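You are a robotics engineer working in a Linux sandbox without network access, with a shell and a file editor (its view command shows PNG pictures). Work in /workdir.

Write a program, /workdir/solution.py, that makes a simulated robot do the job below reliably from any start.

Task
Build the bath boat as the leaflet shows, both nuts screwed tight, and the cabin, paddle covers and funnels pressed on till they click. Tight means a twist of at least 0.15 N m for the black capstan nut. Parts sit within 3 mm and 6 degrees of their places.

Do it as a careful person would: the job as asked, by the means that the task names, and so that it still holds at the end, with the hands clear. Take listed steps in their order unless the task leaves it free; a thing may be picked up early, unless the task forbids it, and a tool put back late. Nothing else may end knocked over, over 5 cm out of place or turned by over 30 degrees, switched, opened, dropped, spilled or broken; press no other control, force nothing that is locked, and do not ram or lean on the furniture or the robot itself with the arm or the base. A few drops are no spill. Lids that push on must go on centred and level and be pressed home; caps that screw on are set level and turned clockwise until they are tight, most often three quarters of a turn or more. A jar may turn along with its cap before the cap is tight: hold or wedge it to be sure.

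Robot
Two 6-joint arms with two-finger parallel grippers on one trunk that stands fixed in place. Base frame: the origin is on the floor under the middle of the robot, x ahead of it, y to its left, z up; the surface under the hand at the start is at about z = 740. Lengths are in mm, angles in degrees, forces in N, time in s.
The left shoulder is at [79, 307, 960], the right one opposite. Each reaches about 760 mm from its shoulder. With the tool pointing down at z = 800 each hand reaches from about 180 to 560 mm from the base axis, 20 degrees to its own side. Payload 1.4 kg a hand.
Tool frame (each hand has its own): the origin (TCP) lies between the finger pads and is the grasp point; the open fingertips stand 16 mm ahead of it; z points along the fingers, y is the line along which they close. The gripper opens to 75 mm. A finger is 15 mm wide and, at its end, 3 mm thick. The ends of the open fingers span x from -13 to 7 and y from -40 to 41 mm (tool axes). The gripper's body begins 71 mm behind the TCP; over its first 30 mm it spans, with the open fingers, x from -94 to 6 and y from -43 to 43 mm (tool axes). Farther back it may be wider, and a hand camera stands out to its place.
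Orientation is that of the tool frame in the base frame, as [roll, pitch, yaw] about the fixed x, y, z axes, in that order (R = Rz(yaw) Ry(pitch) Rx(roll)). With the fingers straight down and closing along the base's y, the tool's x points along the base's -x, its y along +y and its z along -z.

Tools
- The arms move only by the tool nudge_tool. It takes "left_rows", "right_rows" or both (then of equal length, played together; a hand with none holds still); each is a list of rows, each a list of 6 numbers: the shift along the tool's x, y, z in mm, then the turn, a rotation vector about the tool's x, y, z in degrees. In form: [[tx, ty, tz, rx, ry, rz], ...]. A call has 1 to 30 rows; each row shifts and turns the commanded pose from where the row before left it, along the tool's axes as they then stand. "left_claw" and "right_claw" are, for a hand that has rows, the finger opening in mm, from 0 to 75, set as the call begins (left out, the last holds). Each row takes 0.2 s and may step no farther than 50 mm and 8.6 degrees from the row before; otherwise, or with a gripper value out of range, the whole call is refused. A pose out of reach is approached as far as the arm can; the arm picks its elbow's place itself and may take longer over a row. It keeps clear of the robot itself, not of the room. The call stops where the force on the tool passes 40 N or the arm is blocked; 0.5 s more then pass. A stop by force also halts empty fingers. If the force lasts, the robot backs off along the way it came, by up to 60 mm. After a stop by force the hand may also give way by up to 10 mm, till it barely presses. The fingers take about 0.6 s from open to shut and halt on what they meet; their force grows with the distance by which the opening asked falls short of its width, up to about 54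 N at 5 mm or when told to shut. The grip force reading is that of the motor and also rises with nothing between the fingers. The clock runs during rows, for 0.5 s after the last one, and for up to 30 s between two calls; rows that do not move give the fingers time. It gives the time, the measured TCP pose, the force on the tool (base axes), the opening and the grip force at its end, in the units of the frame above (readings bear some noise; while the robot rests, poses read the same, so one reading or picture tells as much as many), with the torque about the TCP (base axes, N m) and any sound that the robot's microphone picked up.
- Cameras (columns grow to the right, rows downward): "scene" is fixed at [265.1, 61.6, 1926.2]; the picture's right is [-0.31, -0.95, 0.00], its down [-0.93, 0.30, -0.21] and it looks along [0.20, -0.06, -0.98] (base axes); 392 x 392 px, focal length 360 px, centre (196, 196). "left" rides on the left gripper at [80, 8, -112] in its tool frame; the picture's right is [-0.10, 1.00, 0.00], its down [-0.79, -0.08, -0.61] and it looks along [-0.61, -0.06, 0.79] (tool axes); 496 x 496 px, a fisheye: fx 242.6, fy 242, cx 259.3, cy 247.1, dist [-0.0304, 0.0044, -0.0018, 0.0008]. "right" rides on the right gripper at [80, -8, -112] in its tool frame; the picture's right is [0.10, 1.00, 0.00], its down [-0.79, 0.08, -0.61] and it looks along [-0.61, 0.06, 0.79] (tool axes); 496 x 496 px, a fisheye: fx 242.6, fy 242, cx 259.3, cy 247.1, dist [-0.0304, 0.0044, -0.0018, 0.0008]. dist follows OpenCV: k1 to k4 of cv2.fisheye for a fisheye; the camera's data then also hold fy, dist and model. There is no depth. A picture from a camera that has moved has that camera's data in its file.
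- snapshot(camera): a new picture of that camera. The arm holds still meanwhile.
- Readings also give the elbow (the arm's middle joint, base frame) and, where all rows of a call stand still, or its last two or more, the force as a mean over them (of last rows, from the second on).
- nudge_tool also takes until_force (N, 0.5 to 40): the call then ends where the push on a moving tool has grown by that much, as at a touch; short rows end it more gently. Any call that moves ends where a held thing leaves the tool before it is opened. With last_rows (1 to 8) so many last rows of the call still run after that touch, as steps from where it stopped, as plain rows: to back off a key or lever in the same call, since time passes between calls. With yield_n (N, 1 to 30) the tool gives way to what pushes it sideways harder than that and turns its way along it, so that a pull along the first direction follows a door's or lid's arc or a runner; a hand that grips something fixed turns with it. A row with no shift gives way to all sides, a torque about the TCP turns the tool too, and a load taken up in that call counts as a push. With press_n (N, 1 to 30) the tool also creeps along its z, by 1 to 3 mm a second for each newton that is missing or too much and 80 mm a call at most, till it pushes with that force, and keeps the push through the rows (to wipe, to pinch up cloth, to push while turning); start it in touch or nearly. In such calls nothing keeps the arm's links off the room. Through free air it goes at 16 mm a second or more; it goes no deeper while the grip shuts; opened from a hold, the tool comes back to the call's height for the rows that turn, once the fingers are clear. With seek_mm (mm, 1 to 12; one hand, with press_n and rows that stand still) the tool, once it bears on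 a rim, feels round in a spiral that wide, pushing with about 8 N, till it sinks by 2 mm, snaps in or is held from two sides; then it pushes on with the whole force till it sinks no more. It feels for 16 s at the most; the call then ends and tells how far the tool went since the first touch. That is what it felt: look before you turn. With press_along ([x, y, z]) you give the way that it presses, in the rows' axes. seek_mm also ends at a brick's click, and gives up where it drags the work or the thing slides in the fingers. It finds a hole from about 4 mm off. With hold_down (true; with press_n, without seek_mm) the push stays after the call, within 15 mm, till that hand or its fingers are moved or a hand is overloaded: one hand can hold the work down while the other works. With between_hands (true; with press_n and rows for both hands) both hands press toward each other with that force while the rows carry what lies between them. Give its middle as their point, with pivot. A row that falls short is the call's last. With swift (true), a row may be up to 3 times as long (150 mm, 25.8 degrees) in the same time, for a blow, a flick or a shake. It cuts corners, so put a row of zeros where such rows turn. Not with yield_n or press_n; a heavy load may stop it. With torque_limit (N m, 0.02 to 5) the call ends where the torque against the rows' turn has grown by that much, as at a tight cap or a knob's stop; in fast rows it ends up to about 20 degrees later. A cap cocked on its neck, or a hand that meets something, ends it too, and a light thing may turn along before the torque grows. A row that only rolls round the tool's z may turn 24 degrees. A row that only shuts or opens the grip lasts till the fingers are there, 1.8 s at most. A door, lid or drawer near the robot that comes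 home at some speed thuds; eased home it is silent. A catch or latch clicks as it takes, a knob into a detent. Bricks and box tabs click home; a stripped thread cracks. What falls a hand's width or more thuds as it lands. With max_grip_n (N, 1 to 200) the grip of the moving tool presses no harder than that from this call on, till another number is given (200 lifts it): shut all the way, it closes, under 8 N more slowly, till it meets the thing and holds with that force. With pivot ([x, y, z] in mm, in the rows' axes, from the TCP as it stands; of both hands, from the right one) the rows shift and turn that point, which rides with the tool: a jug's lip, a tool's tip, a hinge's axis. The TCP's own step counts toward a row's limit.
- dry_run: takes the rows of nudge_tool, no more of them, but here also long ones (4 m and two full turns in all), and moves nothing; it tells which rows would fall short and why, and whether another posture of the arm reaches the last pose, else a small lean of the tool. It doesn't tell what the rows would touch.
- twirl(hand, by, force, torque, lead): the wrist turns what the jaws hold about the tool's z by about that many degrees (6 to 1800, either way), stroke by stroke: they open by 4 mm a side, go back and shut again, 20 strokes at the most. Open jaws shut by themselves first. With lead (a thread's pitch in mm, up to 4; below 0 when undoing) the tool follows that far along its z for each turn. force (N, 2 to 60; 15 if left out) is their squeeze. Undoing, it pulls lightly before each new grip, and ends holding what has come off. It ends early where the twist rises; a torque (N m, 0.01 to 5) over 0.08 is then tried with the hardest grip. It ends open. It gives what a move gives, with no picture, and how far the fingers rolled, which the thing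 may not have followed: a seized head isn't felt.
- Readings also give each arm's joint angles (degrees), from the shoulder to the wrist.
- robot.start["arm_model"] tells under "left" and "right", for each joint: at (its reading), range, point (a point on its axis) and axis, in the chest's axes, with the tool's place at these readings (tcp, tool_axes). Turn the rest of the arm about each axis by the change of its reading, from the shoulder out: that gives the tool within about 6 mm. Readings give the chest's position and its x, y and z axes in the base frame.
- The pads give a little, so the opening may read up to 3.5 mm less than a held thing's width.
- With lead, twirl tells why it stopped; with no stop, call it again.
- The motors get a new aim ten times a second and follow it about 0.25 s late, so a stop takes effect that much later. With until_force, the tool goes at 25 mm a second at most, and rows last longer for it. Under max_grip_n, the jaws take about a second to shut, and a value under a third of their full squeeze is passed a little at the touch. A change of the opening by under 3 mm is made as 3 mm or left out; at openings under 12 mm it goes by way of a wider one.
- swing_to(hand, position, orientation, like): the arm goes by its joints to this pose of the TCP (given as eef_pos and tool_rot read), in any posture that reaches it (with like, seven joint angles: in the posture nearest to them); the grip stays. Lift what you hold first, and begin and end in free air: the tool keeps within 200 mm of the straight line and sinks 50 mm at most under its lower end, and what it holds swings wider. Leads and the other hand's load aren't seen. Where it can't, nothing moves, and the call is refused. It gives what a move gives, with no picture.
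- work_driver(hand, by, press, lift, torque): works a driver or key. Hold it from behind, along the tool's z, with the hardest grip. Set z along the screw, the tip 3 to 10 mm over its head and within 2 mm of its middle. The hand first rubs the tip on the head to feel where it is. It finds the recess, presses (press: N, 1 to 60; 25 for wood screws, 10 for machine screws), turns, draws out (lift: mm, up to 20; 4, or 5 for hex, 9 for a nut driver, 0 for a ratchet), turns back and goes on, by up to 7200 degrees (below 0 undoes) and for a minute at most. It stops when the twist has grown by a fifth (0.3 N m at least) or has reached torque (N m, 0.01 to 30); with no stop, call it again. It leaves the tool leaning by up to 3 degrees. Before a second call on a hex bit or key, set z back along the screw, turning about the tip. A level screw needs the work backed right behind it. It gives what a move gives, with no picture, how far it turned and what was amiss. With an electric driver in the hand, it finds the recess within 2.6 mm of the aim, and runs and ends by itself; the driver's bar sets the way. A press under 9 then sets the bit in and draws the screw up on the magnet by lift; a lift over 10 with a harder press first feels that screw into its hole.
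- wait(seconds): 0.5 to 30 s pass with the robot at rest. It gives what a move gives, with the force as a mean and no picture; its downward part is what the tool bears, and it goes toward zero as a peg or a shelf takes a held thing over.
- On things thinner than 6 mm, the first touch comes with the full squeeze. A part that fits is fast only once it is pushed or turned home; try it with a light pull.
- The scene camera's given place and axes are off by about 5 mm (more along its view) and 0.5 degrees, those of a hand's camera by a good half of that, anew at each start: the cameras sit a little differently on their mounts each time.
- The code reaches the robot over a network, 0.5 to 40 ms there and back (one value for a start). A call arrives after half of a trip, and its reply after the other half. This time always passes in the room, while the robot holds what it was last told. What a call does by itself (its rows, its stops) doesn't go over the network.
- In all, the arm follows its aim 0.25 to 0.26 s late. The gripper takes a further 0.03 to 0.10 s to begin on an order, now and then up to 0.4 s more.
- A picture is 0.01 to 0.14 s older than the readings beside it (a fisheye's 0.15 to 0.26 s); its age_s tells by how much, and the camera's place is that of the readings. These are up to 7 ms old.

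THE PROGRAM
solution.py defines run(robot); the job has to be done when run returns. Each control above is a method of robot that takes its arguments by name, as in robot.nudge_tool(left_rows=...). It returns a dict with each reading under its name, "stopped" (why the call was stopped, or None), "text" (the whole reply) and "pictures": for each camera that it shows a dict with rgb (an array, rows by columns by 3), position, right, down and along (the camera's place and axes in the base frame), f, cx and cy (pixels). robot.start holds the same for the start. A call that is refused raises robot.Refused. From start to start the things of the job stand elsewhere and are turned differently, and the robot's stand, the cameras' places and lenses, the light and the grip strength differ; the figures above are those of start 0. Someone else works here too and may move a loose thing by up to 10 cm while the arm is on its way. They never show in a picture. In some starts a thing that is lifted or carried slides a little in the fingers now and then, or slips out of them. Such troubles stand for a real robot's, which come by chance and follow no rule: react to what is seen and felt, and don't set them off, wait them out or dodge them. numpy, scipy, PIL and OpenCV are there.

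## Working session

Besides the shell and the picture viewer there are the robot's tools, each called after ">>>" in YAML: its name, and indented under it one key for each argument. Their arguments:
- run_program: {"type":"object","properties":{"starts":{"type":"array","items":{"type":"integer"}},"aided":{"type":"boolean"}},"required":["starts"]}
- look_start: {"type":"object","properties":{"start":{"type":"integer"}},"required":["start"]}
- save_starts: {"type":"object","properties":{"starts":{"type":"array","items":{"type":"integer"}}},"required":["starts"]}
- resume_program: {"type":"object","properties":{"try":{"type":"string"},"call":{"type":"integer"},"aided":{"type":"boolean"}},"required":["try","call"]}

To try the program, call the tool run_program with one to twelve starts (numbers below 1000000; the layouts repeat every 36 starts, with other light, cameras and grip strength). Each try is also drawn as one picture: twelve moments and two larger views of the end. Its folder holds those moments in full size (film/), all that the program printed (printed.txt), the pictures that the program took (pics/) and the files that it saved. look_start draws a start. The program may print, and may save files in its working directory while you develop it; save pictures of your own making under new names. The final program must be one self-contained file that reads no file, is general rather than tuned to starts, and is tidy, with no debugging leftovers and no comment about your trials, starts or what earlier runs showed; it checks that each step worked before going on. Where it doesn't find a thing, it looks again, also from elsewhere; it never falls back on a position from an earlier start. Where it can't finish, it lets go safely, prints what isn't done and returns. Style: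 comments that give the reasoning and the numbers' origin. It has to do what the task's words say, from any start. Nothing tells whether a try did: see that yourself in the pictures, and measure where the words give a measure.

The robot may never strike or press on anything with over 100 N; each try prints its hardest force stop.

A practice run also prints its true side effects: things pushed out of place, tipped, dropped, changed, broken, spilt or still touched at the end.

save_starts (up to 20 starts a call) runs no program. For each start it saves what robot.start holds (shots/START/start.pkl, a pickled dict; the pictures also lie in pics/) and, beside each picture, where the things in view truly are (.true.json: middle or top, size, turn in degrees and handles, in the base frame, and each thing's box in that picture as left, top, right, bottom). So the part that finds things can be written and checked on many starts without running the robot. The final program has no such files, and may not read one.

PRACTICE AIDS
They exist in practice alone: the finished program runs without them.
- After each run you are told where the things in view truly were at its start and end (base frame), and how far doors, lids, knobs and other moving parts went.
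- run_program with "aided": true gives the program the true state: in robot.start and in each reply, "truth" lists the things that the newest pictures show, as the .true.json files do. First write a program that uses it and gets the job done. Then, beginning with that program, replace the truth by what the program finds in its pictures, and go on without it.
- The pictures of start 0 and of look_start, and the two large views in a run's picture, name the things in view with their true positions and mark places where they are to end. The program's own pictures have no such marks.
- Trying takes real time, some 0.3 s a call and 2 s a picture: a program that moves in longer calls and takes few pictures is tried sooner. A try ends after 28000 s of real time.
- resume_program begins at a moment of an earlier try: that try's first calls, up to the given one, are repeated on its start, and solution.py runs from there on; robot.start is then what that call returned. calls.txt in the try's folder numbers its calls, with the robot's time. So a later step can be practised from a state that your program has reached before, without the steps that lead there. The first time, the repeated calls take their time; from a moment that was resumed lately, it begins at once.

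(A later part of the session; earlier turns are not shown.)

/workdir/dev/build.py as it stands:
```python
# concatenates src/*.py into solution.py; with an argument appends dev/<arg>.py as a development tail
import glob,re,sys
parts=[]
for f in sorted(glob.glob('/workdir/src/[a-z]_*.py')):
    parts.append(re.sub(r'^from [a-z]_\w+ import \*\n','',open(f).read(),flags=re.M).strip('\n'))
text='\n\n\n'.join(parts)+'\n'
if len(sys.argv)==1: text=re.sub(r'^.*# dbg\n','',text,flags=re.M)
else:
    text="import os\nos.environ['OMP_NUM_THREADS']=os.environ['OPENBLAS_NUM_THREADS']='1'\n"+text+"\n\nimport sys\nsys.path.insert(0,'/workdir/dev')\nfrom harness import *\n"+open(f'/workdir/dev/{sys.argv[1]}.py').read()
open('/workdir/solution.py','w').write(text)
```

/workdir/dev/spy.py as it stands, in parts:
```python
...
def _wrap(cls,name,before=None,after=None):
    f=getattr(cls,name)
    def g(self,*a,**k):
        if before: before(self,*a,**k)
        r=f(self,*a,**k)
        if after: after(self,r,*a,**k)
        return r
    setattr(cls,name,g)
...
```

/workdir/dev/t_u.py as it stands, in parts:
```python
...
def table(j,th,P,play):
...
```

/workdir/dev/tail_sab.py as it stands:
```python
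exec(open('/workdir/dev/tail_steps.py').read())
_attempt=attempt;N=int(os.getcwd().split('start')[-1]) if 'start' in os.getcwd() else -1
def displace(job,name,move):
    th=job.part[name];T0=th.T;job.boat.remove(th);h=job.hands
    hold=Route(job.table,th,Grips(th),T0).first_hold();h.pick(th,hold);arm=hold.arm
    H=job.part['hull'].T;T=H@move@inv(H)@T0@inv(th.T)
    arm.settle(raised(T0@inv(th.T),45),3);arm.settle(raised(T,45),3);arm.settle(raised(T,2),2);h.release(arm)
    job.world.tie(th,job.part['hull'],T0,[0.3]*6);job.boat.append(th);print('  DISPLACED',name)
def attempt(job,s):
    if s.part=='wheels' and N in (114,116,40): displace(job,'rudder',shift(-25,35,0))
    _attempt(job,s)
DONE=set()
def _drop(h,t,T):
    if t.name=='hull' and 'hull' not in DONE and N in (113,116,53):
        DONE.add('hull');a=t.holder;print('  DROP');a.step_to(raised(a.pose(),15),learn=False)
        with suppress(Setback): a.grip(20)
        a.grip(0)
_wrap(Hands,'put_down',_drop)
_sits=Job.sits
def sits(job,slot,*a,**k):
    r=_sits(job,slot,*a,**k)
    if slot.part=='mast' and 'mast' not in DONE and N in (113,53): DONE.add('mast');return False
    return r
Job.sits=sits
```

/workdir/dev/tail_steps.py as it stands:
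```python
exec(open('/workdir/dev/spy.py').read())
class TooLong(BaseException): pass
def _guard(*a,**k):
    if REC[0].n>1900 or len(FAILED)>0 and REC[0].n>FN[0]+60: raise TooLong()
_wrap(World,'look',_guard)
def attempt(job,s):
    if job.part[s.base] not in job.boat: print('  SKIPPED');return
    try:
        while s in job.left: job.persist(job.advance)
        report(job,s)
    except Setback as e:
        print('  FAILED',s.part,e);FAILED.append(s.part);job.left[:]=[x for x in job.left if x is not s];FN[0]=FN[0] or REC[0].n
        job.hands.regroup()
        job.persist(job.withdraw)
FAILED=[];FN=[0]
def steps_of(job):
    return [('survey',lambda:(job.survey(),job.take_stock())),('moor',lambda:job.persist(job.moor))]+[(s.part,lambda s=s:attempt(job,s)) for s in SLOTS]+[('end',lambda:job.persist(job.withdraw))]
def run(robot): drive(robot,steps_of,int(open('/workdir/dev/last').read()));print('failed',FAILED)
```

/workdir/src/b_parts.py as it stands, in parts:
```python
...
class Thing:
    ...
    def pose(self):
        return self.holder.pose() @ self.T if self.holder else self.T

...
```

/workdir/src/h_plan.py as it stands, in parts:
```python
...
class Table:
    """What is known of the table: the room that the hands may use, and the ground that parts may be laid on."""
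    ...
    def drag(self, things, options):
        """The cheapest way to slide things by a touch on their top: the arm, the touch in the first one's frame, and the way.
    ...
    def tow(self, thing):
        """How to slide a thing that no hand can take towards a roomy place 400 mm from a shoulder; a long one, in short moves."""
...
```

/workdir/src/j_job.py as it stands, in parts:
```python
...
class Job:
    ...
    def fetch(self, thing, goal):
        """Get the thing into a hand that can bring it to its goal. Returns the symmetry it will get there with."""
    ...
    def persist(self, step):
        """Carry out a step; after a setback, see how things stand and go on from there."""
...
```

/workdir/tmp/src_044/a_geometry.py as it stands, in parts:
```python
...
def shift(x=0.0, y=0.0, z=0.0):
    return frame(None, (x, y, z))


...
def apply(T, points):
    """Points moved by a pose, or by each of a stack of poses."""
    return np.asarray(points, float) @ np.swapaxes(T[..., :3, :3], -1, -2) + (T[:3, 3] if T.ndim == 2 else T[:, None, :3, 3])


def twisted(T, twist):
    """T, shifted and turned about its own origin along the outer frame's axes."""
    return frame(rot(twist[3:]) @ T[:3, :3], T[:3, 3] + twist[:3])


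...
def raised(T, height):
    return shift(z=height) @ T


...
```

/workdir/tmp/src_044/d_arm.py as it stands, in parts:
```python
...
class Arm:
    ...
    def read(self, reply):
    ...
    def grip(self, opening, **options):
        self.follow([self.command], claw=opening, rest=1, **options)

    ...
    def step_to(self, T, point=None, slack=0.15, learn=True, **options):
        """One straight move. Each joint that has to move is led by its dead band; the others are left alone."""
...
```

```bash
cd /workdir/dev; export OMP_NUM_THREADS=1; python3 - <<'E'
s=open('tail_sab.py').read()
s=s.replace("""    _attempt(job,s)
DONE""","""    if s.part=='rudder' and N==59:
        for n in('mast','wheels'): job.persist(lambda:job.fetch(job.part[n],None))
    if s.part in('first nut','life ring') and N==61:
        t=job.part[s.part]
        with suppress(Setback): job.hands.drag([t],*job.table.tow(t))
        t.lost=True
    _attempt(job,s)
DONE""").replace("N in (113,116,53):","N in (113,53):")
s+='''
_hc=Table.hanging_costs
def hc(tb,r,H,f):
    c=_hc(tb,r,H,f)
    if N==55 and 'turn' not in DONE: DONE.add('turn');c=c+40*(H[:,1,0]*H[0,1,0]>0)
    return c
Table.hanging_costs=hc
def _dropmast(h,t,slot,*a):
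    if t.name=='mast' and 'dm' not in DONE and N in(58,60):
        DONE.add('dm');arm=t.holder;H=[x for x in h.world.things if x.name=='holder'][0].T;print('  DROP')
        arm.step_to(shift(*(apply(H,(60,0,22))-t.pose()[:3,3]))@arm.pose(),learn=False)
        arm.step_to(twisted(arm.pose(),np.r_[0,0,0,-12*H[:3,1]]),learn=False)
        with suppress(Setback): arm.grip(70)
        arm.step_to(raised(arm.pose(),60),learn=False)
        arm.grip(0)
_wrap(Hands,'insert',_dropmast)
'''
open('tail_sab.py','w').write(s)
E
cd ..; python3 dev/build.py tail_sab; cat dev/last; rm -rf tmp/src_045; cp -r src tmp/src_045; python3 -c "import solution"; free -m; df -h /workdir | tail -1
```

```text
99
               total        used        free      shared  buff/cache   available
Mem:            3984         408        3303          13         555        3576
Swap:              0           0           0
/dev/vda        252G   26G   56G  32% /
```

>>> run_program:
  starts: [56,58,40,114,116,55,57,59,60,61]
  aided: true

```text
start 56: the program ran to its end; ended at 1983 s after 1012 calls; force stops 0; side effects: none; picture: runs/045_start56/film.png
truly, at the start (base frame, mm): blue boat hull middle [410.0, 49.0, 770.0], turned -97.0 degrees; steel ballast bar middle [330.0, -304.0, 750.0], turned 12.0 degrees; orange paddle wheels middle [461.0, -198.0, 774.0], turned -104.0 degrees; yellow rudder middle [578.0, -178.0, 745.0], turned -124.0 degrees; brown boat deck middle [544.0, 32.0, 751.0], turned 76.0 degrees; teal cabin roof middle [488.0, 403.0, 748.0], turned -113.0 degrees; cream wheelhouse middle [269.0, -235.0, 754.0], turned 78.0 degrees; white mast middle [466.0, -286.0, 787.0], turned -104.0 degrees; life ring middle [303.0, 100.0, 745.0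], turned 137.0 degrees; black capstan nut middle [289.0, 325.0, 749.0], turned -17.0 degrees; black capstan nut middle [278.0, 163.0, 749.0], turned 82.0 degrees; red paddle cover middle [473.0, 550.0, 749.0], turned -56.0 degrees; green paddle cover middle [327.0, 250.0, 749.0], turned 91.0 degrees; white boat cabin middle [268.0, -151.0, 760.0], turned -30.0 degrees; yellow boat funnel middle [206.0, -236.0, 751.0], turned 39.0 degrees; yellow boat funnel middle [534.0, -303.0, 751.0], turned -84.0 degrees
truly, at the end (base frame, mm): blue boat hull middle [399.0, 26.0, 770.0], turned -85.0 degrees; orange paddle wheels middle [401.0, 18.0, 771.0], turned -85.0 degrees; yellow rudder middle [387.0, 173.0, 769.0], turned 95.0 degrees; brown boat deck middle [401.0, 8.0, 791.0], turned -85.0 degrees; teal cabin roof middle [401.0, 13.0, 828.0], turned -85.0 degrees; cream wheelhouse middle [404.0, -18.0, 839.0], turned 95.0 degrees; white mast middle [412.0, -103.0, 825.0], turned -88.0 degrees; life ring middle [388.0, 135.0, 791.0], turned -59.0 degrees; black capstan nut middle [407.0, -65.0, 795.0], turned 83.0 degrees; black capstan nut middle [393.0, 94.0, 795.0], turned 42.0 degrees; red paddle cover middle [441.0, 22.0, 795.0], turned -84.0 degrees; green paddle cover middle [360.0, 14.0, 795.0], turned -84.0 degrees; white boat cabin middle [401.0, 14.0, 812.0], turned -85.0 degrees; yellow boat funnel middle [400.0, 16.0, 846.0], turned -65.0 degrees; yellow boat funnel middle [398.0, 44.0, 846.0], turned -66.0 degrees; wooden parts holder middle [454.0, -238.0, 758.0], turned -103.0 degrees
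0:63 1:81 2:186 3:213 4:309 5:361 6:470 7:584 8:664 9:735 10:793 11:824 12:870 13:911 14:937 15:967 16:1011 17:1012
failed []

start 58: the program ran to its end; ended at 2453 s after 1270 calls; force stops 0; side effects: none; picture: runs/045_start58/film.png
truly, at the start (base frame, mm): blue boat hull middle [406.0, -77.0, 770.0], turned -100.0 degrees; steel ballast bar middle [255.0, -317.0, 750.0], turned 175.0 degrees; orange paddle wheels middle [364.0, -420.0, 774.0], turned -117.0 degrees; yellow rudder middle [273.0, -249.0, 745.0], turned 132.0 degrees; brown boat deck middle [553.0, -74.0, 751.0], turned -107.0 degrees; teal cabin roof middle [423.0, 189.0, 748.0], turned 8.0 degrees; cream wheelhouse middle [502.0, -416.0, 754.0], turned 164.0 degrees; white mast middle [349.0, -507.0, 787.0], turned -117.0 degrees; life ring middle [513.0, 263.0, 745.0], turned -160.0 degrees; black capstan nut middle [238.0, -67.0, 749.0], turned -5.0 degrees; black capstan nut middle [479.0, 345.0, 749.0], turned -22.0 degrees; red paddle cover middle [517.0, 420.0, 749.0], turned 56.0 degrees; green paddle cover middle [627.0, 214.0, 749.0], turned -64.0 degrees; white boat cabin middle [437.0, -317.0, 760.0], turned 178.0 degrees; yellow boat funnel middle [522.0, -508.0, 751.0], turned 172.0 degrees; yellow boat funnel middle [310.0, -101.0, 751.0], turned -67.0 degrees
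truly, at the end (base frame, mm): blue boat hull middle [391.0, -33.0, 770.0], turned -86.0 degrees; orange paddle wheels middle [392.0, -40.0, 771.0], turned -85.0 degrees; yellow rudder middle [380.0, 114.0, 769.0], turned 94.0 degrees; brown boat deck middle [393.0, -50.0, 791.0], turned -86.0 degrees; teal cabin roof middle [393.0, -45.0, 828.0], turned -86.0 degrees; cream wheelhouse middle [395.0, -77.0, 839.0], turned 2.0 degrees; white mast middle [402.0, -162.0, 825.0], turned -119.0 degrees; life ring middle [385.0, 76.0, 791.0], turned -146.0 degrees; black capstan nut middle [386.0, 36.0, 795.0], turned 63.0 degrees; black capstan nut middle [398.0, -124.0, 795.0], turned 138.0 degrees; red paddle cover middle [433.0, -37.0, 795.0], turned -86.0 degrees; green paddle cover middle [352.0, -43.0, 795.0], turned -86.0 degrees; white boat cabin middle [393.0, -44.0, 812.0], turned -85.0 degrees; yellow boat funnel middle [393.0, -42.0, 846.0], turned -47.0 degrees; yellow boat funnel middle [391.0, -14.0, 846.0], turned 66.0 degrees; wooden parts holder middle [340.0, -457.0, 758.0], turned -111.0 degrees
0:62 1:79 2:130 3:159 4:298 5:329 6:448 7:560 8:648 9:693 10:766 11:798 12:872 13:935 14:967 15:995 16:1269 17:1270
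failed []

start 40: the program ran to its end; ended at 2033 s after 1014 calls; force stops 0; side effects: none; picture: runs/045_start40/film.png
truly, at the start (base frame, mm): blue boat hull middle [471.0, 118.0, 770.0], turned 97.0 degrees; steel ballast bar middle [284.0, -331.0, 750.0], turned -108.0 degrees; orange paddle wheels middle [536.0, -211.0, 774.0], turned -103.0 degrees; yellow rudder middle [303.0, -51.0, 745.0], turned -109.0 degrees; brown boat deck middle [629.0, 153.0, 751.0], turned -94.0 degrees; teal cabin roof middle [606.0, 397.0, 748.0], turned -175.0 degrees; cream wheelhouse middle [367.0, -22.0, 754.0], turned 105.0 degrees; white mast middle [541.0, -299.0, 787.0], turned -103.0 degrees; life ring middle [374.0, 243.0, 745.0], turned 80.0 degrees; black capstan nut middle [303.0, 127.0, 749.0], turned 58.0 degrees; black capstan nut middle [431.0, 463.0, 749.0], turned -170.0 degrees; red paddle cover middle [544.0, 466.0, 749.0], turned 6.0 degrees; green paddle cover middle [352.0, 320.0, 749.0], turned -173.0 degrees; white boat cabin middle [406.0, -303.0, 760.0], turned 98.0 degrees; yellow boat funnel middle [280.0, -136.0, 751.0], turned 10.0 degrees; yellow boat funnel middle [641.0, -185.0, 751.0], turned 84.0 degrees
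truly, at the end (base frame, mm): blue boat hull middle [398.0, -1.0, 770.0], turned 93.0 degrees; orange paddle wheels middle [396.0, 6.0, 771.0], turned -86.0 degrees; yellow rudder middle [406.0, -149.0, 769.0], turned -87.0 degrees; brown boat deck middle [396.0, 16.0, 791.0], turned 93.0 degrees; teal cabin roof middle [396.0, 11.0, 828.0], turned 93.0 degrees; cream wheelhouse middle [395.0, 43.0, 839.0], turned 3.0 degrees; white mast middle [391.0, 128.0, 825.0], turned -43.0 degrees; life ring middle [403.0, -110.0, 791.0], turned 122.0 degrees; black capstan nut middle [392.0, 90.0, 795.0], turned 85.0 degrees; black capstan nut middle [402.0, -70.0, 795.0], turned -33.0 degrees; red paddle cover middle [356.0, 4.0, 795.0], turned 93.0 degrees; green paddle cover middle [438.0, 8.0, 795.0], turned 94.0 degrees; white boat cabin middle [397.0, 10.0, 812.0], turned 93.0 degrees; yellow boat funnel middle [398.0, -20.0, 846.0], turned -46.0 degrees; yellow boat funnel middle [397.0, 8.0, 846.0], turned 104.0 degrees; wooden parts holder middle [524.0, -246.0, 758.0], turned -104.0 degrees
0:63 1:101 2:145 3:186 4:223 5:279 6:388 7:510 8:573 9:613 10:673 11:700 12:775 13:836 14:861 15:887 16:1013 17:1014
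failed []

start 114: the program ran to its end; ended at 2653 s after 1243 calls; force stops 0; side effects: none; picture: runs/045_start114/film.png
truly, at the start (base frame, mm): blue boat hull middle [487.0, 48.0, 770.0], turned -93.0 degrees; steel ballast bar middle [674.0, -222.0, 750.0], turned -15.0 degrees; orange paddle wheels middle [523.0, -250.0, 774.0], turned -93.0 degrees; yellow rudder middle [658.0, -90.0, 745.0], turned 107.0 degrees; brown boat deck middle [582.0, 38.0, 751.0], turned -92.0 degrees; teal cabin roof middle [469.0, 496.0, 748.0], turned 76.0 degrees; cream wheelhouse middle [442.0, -151.0, 754.0], turned -95.0 degrees; white mast middle [545.0, -336.0, 787.0], turned -93.0 degrees; life ring middle [344.0, 515.0, 745.0], turned -20.0 degrees; black capstan nut middle [386.0, 350.0, 749.0], turned 173.0 degrees; black capstan nut middle [546.0, 286.0, 749.0], turned -14.0 degrees; red paddle cover middle [314.0, 439.0, 749.0], turned 64.0 degrees; green paddle cover middle [361.0, 156.0, 749.0], turned -50.0 degrees; white boat cabin middle [409.0, -333.0, 760.0], turned 94.0 degrees; yellow boat funnel middle [362.0, -243.0, 751.0], turned 158.0 degrees; yellow boat funnel middle [368.0, -165.0, 751.0], turned -91.0 degrees
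truly, at the end (base frame, mm): blue boat hull middle [393.0, 22.0, 770.0], turned -91.0 degrees; orange paddle wheels middle [392.0, 14.0, 771.0], turned -91.0 degrees; yellow rudder middle [395.0, 171.0, 769.0], turned 89.0 degrees; brown boat deck middle [393.0, 5.0, 791.0], turned -91.0 degrees; teal cabin roof middle [393.0, 10.0, 828.0], turned -92.0 degrees; cream wheelhouse middle [392.0, -21.0, 839.0], turned -2.0 degrees; white mast middle [392.0, -107.0, 825.0], turned -63.0 degrees; life ring middle [395.0, 130.0, 791.0], turned 28.0 degrees; black capstan nut middle [392.0, -69.0, 795.0], turned 103.0 degrees; black capstan nut middle [394.0, 91.0, 795.0], turned 142.0 degrees; red paddle cover middle [434.0, 14.0, 795.0], turned -91.0 degrees; green paddle cover middle [352.0, 15.0, 795.0], turned -90.0 degrees; white boat cabin middle [393.0, 11.0, 812.0], turned -90.0 degrees; yellow boat funnel middle [393.0, 41.0, 846.0], turned -63.0 degrees; yellow boat funnel middle [393.0, 13.0, 846.0], turned -75.0 degrees; wooden parts holder middle [521.0, -290.0, 758.0], turned -93.0 degrees
0:62 1:97 2:148 3:190 4:242 5:270 6:381 7:516 8:626 9:663 10:726 11:756 12:820 13:925 14:953 15:984 16:1242 17:1243
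failed []

start 116: the program ran to its end; ended at 360 s after 183 calls; force stops 0; side effects: boat hull is still touched; picture: runs/045_start116/film.png
truly, at the start (base frame, mm): blue boat hull middle [575.0, 30.0, 770.0], turned -78.0 degrees; steel ballast bar middle [479.0, -117.0, 750.0], turned 101.0 degrees; orange paddle wheels middle [717.0, -230.0, 774.0], turned -96.0 degrees; yellow rudder middle [578.0, -354.0, 745.0], turned -133.0 degrees; brown boat deck middle [695.0, 87.0, 751.0], turned 98.0 degrees; teal cabin roof middle [574.0, 320.0, 748.0], turned 101.0 degrees; cream wheelhouse middle [435.0, -377.0, 754.0], turned 15.0 degrees; white mast middle [733.0, -316.0, 787.0], turned -96.0 degrees; life ring middle [379.0, 276.0, 745.0], turned 69.0 degrees; black capstan nut middle [469.0, 78.0, 749.0], turned 47.0 degrees; black capstan nut middle [436.0, 273.0, 749.0], turned -37.0 degrees; red paddle cover middle [369.0, 399.0, 749.0], turned 67.0 degrees; green paddle cover middle [450.0, 172.0, 749.0], turned 135.0 degrees; white boat cabin middle [411.0, -41.0, 760.0], turned -95.0 degrees; yellow boat funnel middle [616.0, -413.0, 751.0], turned -125.0 degrees; yellow boat funnel middle [385.0, -186.0, 751.0], turned 82.0 degrees
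truly, at the end (base frame, mm): blue boat hull middle [413.0, -8.0, 770.0], turned -77.0 degrees; steel ballast bar middle [404.0, -255.0, 750.0], turned 0.0 degrees; orange paddle wheels middle [717.0, -230.0, 774.0], turned -96.0 degrees; yellow rudder middle [379.0, 136.0, 769.0], turned 104.0 degrees; brown boat deck middle [695.0, 87.0, 751.0], turned 98.0 degrees; teal cabin roof middle [574.0, 320.0, 748.0], turned 101.0 degrees; cream wheelhouse middle [435.0, -377.0, 754.0], turned 15.0 degrees; white mast middle [733.0, -316.0, 787.0], turned -96.0 degrees; life ring middle [379.0, 276.0, 745.0], turned 69.0 degrees; black capstan nut middle [469.0, 78.0, 749.0], turned 47.0 degrees; black capstan nut middle [436.0, 273.0, 749.0], turned -37.0 degrees; red paddle cover middle [369.0, 399.0, 749.0], turned 67.0 degrees; green paddle cover middle [450.0, 172.0, 749.0], turned 135.0 degrees; white boat cabin middle [470.0, -277.0, 760.0], turned 89.0 degrees; yellow boat funnel middle [616.0, -413.0, 751.0], turned -125.0 degrees; yellow boat funnel middle [385.0, -186.0, 751.0], turned 82.0 degrees
0:62 1:122 2:174 Setback('the fingers missed the rudder')
failed []

start 55: the program ran to its end; ended at 2363 s after 1184 calls; force stops 0; side effects: none; picture: runs/045_start55/film.png
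truly, at the start (base frame, mm): blue boat hull middle [553.0, -65.0, 770.0], turned -98.0 degrees; steel ballast bar middle [449.0, -250.0, 750.0], turned -140.0 degrees; orange paddle wheels middle [542.0, -434.0, 774.0], turned -108.0 degrees; yellow rudder middle [766.0, -340.0, 745.0], turned 24.0 degrees; brown boat deck middle [686.0, -103.0, 751.0], turned -103.0 degrees; teal cabin roof middle [575.0, 163.0, 748.0], turned -168.0 degrees; cream wheelhouse middle [367.0, -149.0, 754.0], turned -110.0 degrees; white mast middle [540.0, -522.0, 787.0], turned -108.0 degrees; life ring middle [484.0, 252.0, 745.0], turned 51.0 degrees; black capstan nut middle [448.0, 87.0, 749.0], turned 10.0 degrees; black capstan nut middle [402.0, 223.0, 749.0], turned -40.0 degrees; red paddle cover middle [598.0, 274.0, 749.0], turned -130.0 degrees; green paddle cover middle [393.0, -34.0, 749.0], turned -134.0 degrees; white boat cabin middle [537.0, -287.0, 760.0], turned -178.0 degrees; yellow boat funnel middle [667.0, -305.0, 751.0], turned 178.0 degrees; yellow boat funnel middle [393.0, -328.0, 751.0], turned 126.0 degrees
truly, at the end (base frame, mm): blue boat hull middle [382.0, -33.0, 770.0], turned 99.0 degrees; orange paddle wheels middle [380.0, -27.0, 771.0], turned -81.0 degrees; yellow rudder middle [406.0, -180.0, 769.0], turned 100.0 degrees; brown boat deck middle [379.0, -17.0, 791.0], turned 100.0 degrees; teal cabin roof middle [379.0, -22.0, 828.0], turned 99.0 degrees; cream wheelhouse middle [374.0, 11.0, 839.0], turned -81.0 degrees; white mast middle [360.0, 94.0, 825.0], turned -68.0 degrees; life ring middle [400.0, -143.0, 791.0], turned 40.0 degrees; black capstan nut middle [367.0, 57.0, 795.0], turned 21.0 degrees; black capstan nut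 middle [393.0, -101.0, 795.0], turned 102.0 degrees; red paddle cover middle [340.0, -33.0, 795.0], turned 100.0 degrees; green paddle cover middle [420.0, -20.0, 795.0], turned 99.0 degrees; white boat cabin middle [380.0, -23.0, 812.0], turned 100.0 degrees; yellow boat funnel middle [385.0, -52.0, 846.0], turned 19.0 degrees; yellow boat funnel middle [380.0, -25.0, 846.0], turned 40.0 degrees; wooden parts holder middle [530.0, -472.0, 758.0], turned -108.0 degrees
0:62 1:138 2:262 3:290 4:316 5:422 6:573 7:703 8:810 9:849 10:926 11:953 12:1020 13:1082 14:1111 15:1138 16:1183 17:1184
failed []

start 57: the program ran to its end; ended at 2222 s after 1086 calls; force stops 0; side effects: none; picture: runs/045_start57/film.png
truly, at the start (base frame, mm): blue boat hull middle [440.0, 9.0, 770.0], turned 91.0 degrees; steel ballast bar middle [360.0, -246.0, 750.0], turned 17.0 degrees; orange paddle wheels middle [552.0, -246.0, 774.0], turned -67.0 degrees; yellow rudder middle [723.0, -134.0, 745.0], turned 177.0 degrees; brown boat deck middle [579.0, 100.0, 751.0], turned -78.0 degrees; teal cabin roof middle [275.0, 216.0, 748.0], turned 96.0 degrees; cream wheelhouse middle [364.0, -179.0, 754.0], turned 115.0 degrees; white mast middle [608.0, -314.0, 787.0], turned -67.0 degrees; life ring middle [190.0, 384.0, 745.0], turned -61.0 degrees; black capstan nut middle [273.0, 315.0, 749.0], turned -90.0 degrees; black capstan nut middle [532.0, 318.0, 749.0], turned -32.0 degrees; red paddle cover middle [247.0, 112.0, 749.0], turned -158.0 degrees; green paddle cover middle [327.0, 502.0, 749.0], turned -59.0 degrees; white boat cabin middle [318.0, -51.0, 760.0], turned 121.0 degrees; yellow boat funnel middle [368.0, 215.0, 751.0], turned 37.0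 degrees; yellow boat funnel middle [502.0, -437.0, 751.0], turned 70.0 degrees
truly, at the end (base frame, mm): blue boat hull middle [410.0, 15.0, 770.0], turned 103.0 degrees; orange paddle wheels middle [407.0, 22.0, 771.0], turned -77.0 degrees; yellow rudder middle [442.0, -130.0, 769.0], turned 103.0 degrees; brown boat deck middle [405.0, 31.0, 791.0], turned 103.0 degrees; teal cabin roof middle [407.0, 26.0, 828.0], turned 103.0 degrees; cream wheelhouse middle [400.0, 57.0, 839.0], turned -77.0 degrees; white mast middle [381.0, 141.0, 825.0], turned -74.0 degrees; life ring middle [434.0, -93.0, 791.0], turned -118.0 degrees; black capstan nut middle [389.0, 104.0, 795.0], turned -100.0 degrees; black capstan nut middle [425.0, -52.0, 795.0], turned 124.0 degrees; red paddle cover middle [368.0, 12.0, 795.0], turned 102.0 degrees; green paddle cover middle [447.0, 31.0, 795.0], turned 104.0 degrees; white boat cabin middle [407.0, 25.0, 812.0], turned 103.0 degrees; yellow boat funnel middle [407.0, 23.0, 846.0], turned 84.0 degrees; yellow boat funnel middle [414.0, -4.0, 846.0], turned 86.0 degrees; wooden parts holder middle [567.0, -280.0, 758.0], turned -67.0 degrees
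0:62 1:80 2:165 3:193 4:221 5:274 6:390 7:501 8:562 9:624 10:714 11:743 12:870 13:931 14:976 15:1029 16:1085 17:1086
failed []

start 59: the program ran to its end; ended at 2157 s after 1085 calls; force stops 0; side effects: none; picture: runs/045_start59/film.png
truly, at the start (base frame, mm): blue boat hull middle [479.0, 44.0, 770.0], turned -79.0 degrees; steel ballast bar middle [480.0, -422.0, 750.0], turned -58.0 degrees; orange paddle wheels middle [476.0, -240.0, 774.0], turned -70.0 degrees; yellow rudder middle [355.0, -248.0, 745.0], turned -82.0 degrees; brown boat deck middle [573.0, 118.0, 751.0], turned -85.0 degrees; teal cabin roof middle [425.0, 313.0, 748.0], turned -151.0 degrees; cream wheelhouse middle [283.0, -32.0, 754.0], turned -40.0 degrees; white mast middle [529.0, -311.0, 787.0], turned -70.0 degrees; life ring middle [333.0, 107.0, 745.0], turned -8.0 degrees; black capstan nut middle [332.0, 174.0, 749.0], turned 31.0 degrees; black capstan nut middle [451.0, 502.0, 749.0], turned -144.0 degrees; red paddle cover middle [468.0, 436.0, 749.0], turned 127.0 degrees; green paddle cover middle [254.0, 364.0, 749.0], turned 147.0 degrees; white boat cabin middle [411.0, -129.0, 760.0], turned 114.0 degrees; yellow boat funnel middle [671.0, -111.0, 751.0], turned -9.0 degrees; yellow boat funnel middle [388.0, 44.0, 751.0], turned 94.0 degrees
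truly, at the end (base frame, mm): blue boat hull middle [421.0, 4.0, 770.0], turned -84.0 degrees; orange paddle wheels middle [422.0, -3.0, 771.0], turned -84.0 degrees; yellow rudder middle [405.0, 152.0, 769.0], turned 96.0 degrees; brown boat deck middle [422.0, -13.0, 791.0], turned -84.0 degrees; teal cabin roof middle [421.0, -9.0, 828.0], turned -85.0 degrees; cream wheelhouse middle [425.0, -40.0, 839.0], turned -84.0 degrees; white mast middle [435.0, -124.0, 825.0], turned -10.0 degrees; life ring middle [408.0, 113.0, 791.0], turned 177.0 degrees; black capstan nut middle [430.0, -87.0, 795.0], turned -169.0 degrees; black capstan nut middle [413.0, 72.0, 795.0], turned -45.0 degrees; red paddle cover middle [462.0, 1.0, 795.0], turned -83.0 degrees; green paddle cover middle [381.0, -8.0, 795.0], turned -84.0 degrees; white boat cabin middle [422.0, -7.0, 812.0], turned -84.0 degrees; yellow boat funnel middle [421.0, -5.0, 846.0], turned -72.0 degrees; yellow boat funnel middle [418.0, 22.0, 846.0], turned 74.0 degrees; wooden parts holder middle [491.0, -278.0, 758.0], turned -69.0 degrees
0:62 1:119 2:227 3:256 4:325 5:355 6:488 7:638 8:741 9:799 10:855 11:880 12:933 13:977 14:1005 15:1034 16:1084 17:1085
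failed []

start 60: the program ran to its end; ended at 2214 s after 1127 calls; force stops 0; side effects: none; picture: runs/045_start60/film.png
truly, at the start (base frame, mm): blue boat hull middle [394.0, 111.0, 770.0], turned 49.0 degrees; steel ballast bar middle [712.0, -147.0, 750.0], turned 117.0 degrees; orange paddle wheels middle [592.0, -140.0, 774.0], turned -82.0 degrees; yellow rudder middle [612.0, -364.0, 745.0], turned -143.0 degrees; brown boat deck middle [638.0, 104.0, 751.0], turned -74.0 degrees; teal cabin roof middle [632.0, 437.0, 748.0], turned 31.0 degrees; cream wheelhouse middle [446.0, -297.0, 754.0], turned 117.0 degrees; white mast middle [628.0, -220.0, 787.0], turned -82.0 degrees; life ring middle [437.0, 346.0, 745.0], turned 28.0 degrees; black capstan nut middle [469.0, 409.0, 749.0], turned -17.0 degrees; black capstan nut middle [402.0, 439.0, 749.0], turned -99.0 degrees; red paddle cover middle [335.0, 322.0, 749.0], turned 111.0 degrees; green paddle cover middle [356.0, 578.0, 749.0], turned -141.0 degrees; white boat cabin middle [439.0, -162.0, 760.0], turned 6.0 degrees; yellow boat funnel middle [537.0, -63.0, 751.0], turned -175.0 degrees; yellow boat funnel middle [382.0, -85.0, 751.0], turned 17.0 degrees
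truly, at the end (base frame, mm): blue boat hull middle [402.0, 0.0, 770.0], turned 92.0 degrees; orange paddle wheels middle [401.0, 7.0, 771.0], turned -88.0 degrees; yellow rudder middle [408.0, -150.0, 769.0], turned 93.0 degrees; brown boat deck middle [402.0, 16.0, 791.0], turned 92.0 degrees; teal cabin roof middle [402.0, 12.0, 828.0], turned 92.0 degrees; cream wheelhouse middle [401.0, 44.0, 839.0], turned -177.0 degrees; white mast middle [398.0, 129.0, 825.0], turned -130.0 degrees; life ring middle [408.0, -112.0, 791.0], turned 59.0 degrees; black capstan nut middle [405.0, -69.0, 795.0], turned -75.0 degrees; black capstan nut middle [399.0, 91.0, 795.0], turned -116.0 degrees; red paddle cover middle [362.0, 5.0, 795.0], turned 92.0 degrees; green paddle cover middle [443.0, 8.0, 795.0], turned 92.0 degrees; white boat cabin middle [402.0, 10.0, 812.0], turned 92.0 degrees; yellow boat funnel middle [403.0, -20.0, 846.0], turned -68.0 degrees; yellow boat funnel middle [402.0, 8.0, 846.0], turned -87.0 degrees
0:62 1:118 2:186 3:215 4:311 5:357 6:475 7:585 8:677 9:730 10:777 11:826 12:880 13:943 14:976 15:1009 16:1126 17:1127
failed []

start 61: the program ran to its end; ended at 3573 s after 1837 calls; force stops 2, the hardest at 42 N; side effects: none; picture: runs/045_start61/film.png
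truly, at the start (base frame, mm): blue boat hull middle [555.0, 101.0, 770.0], turned -98.0 degrees; steel ballast bar middle [315.0, -426.0, 750.0], turned -40.0 degrees; orange paddle wheels middle [594.0, -284.0, 774.0], turned -95.0 degrees; yellow rudder middle [572.0, -478.0, 745.0], turned 16.0 degrees; brown boat deck middle [664.0, 59.0, 751.0], turned 86.0 degrees; teal cabin roof middle [583.0, 475.0, 748.0], turned 124.0 degrees; cream wheelhouse middle [363.0, -372.0, 754.0], turned -119.0 degrees; white mast middle [611.0, -370.0, 787.0], turned -95.0 degrees; life ring middle [446.0, 371.0, 745.0], turned -161.0 degrees; black capstan nut middle [345.0, -32.0, 749.0], turned 30.0 degrees; black capstan nut middle [490.0, 175.0, 749.0], turned -32.0 degrees; red paddle cover middle [764.0, 308.0, 749.0], turned 170.0 degrees; green paddle cover middle [411.0, 124.0, 749.0], turned -88.0 degrees; white boat cabin middle [441.0, 0.0, 760.0], turned 78.0 degrees; yellow boat funnel middle [485.0, -177.0, 751.0], turned 39.0 degrees; yellow boat funnel middle [402.0, -292.0, 751.0], turned 17.0 degrees
truly, at the end (base frame, mm): blue boat hull middle [388.0, 9.0, 770.0], turned -92.0 degrees; orange paddle wheels middle [386.0, 3.0, 771.0], turned -92.0 degrees; yellow rudder middle [395.0, 159.0, 769.0], turned 88.0 degrees; brown boat deck middle [387.0, -8.0, 791.0], turned -92.0 degrees; teal cabin roof middle [387.0, -4.0, 828.0], turned -93.0 degrees; cream wheelhouse middle [386.0, -35.0, 839.0], turned -2.0 degrees; white mast middle [383.0, -120.0, 825.0], turned 3.0 degrees; life ring middle [392.0, 120.0, 791.0], turned -63.0 degrees; black capstan nut middle [391.0, 78.0, 795.0], turned -119.0 degrees; black capstan nut middle [384.0, -82.0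, 795.0], turned 134.0 degrees; red paddle cover middle [428.0, 0.0, 795.0], turned -93.0 degrees; green paddle cover middle [347.0, 3.0, 795.0], turned -92.0 degrees; white boat cabin middle [387.0, -2.0, 812.0], turned -92.0 degrees; yellow boat funnel middle [387.0, 0.0, 846.0], turned -73.0 degrees; yellow boat funnel middle [388.0, 28.0, 846.0], turned -63.0 degrees; wooden parts holder middle [588.0, -326.0, 758.0], turned -97.0 degrees
0:62 1:136 2:190 3:218 4:293 5:365 6:529 7:691 8:789 9:868 10:1337 11:1382 12:1446 13:1587 14:1614 15:1664 16:1836 17:1837
failed []
```

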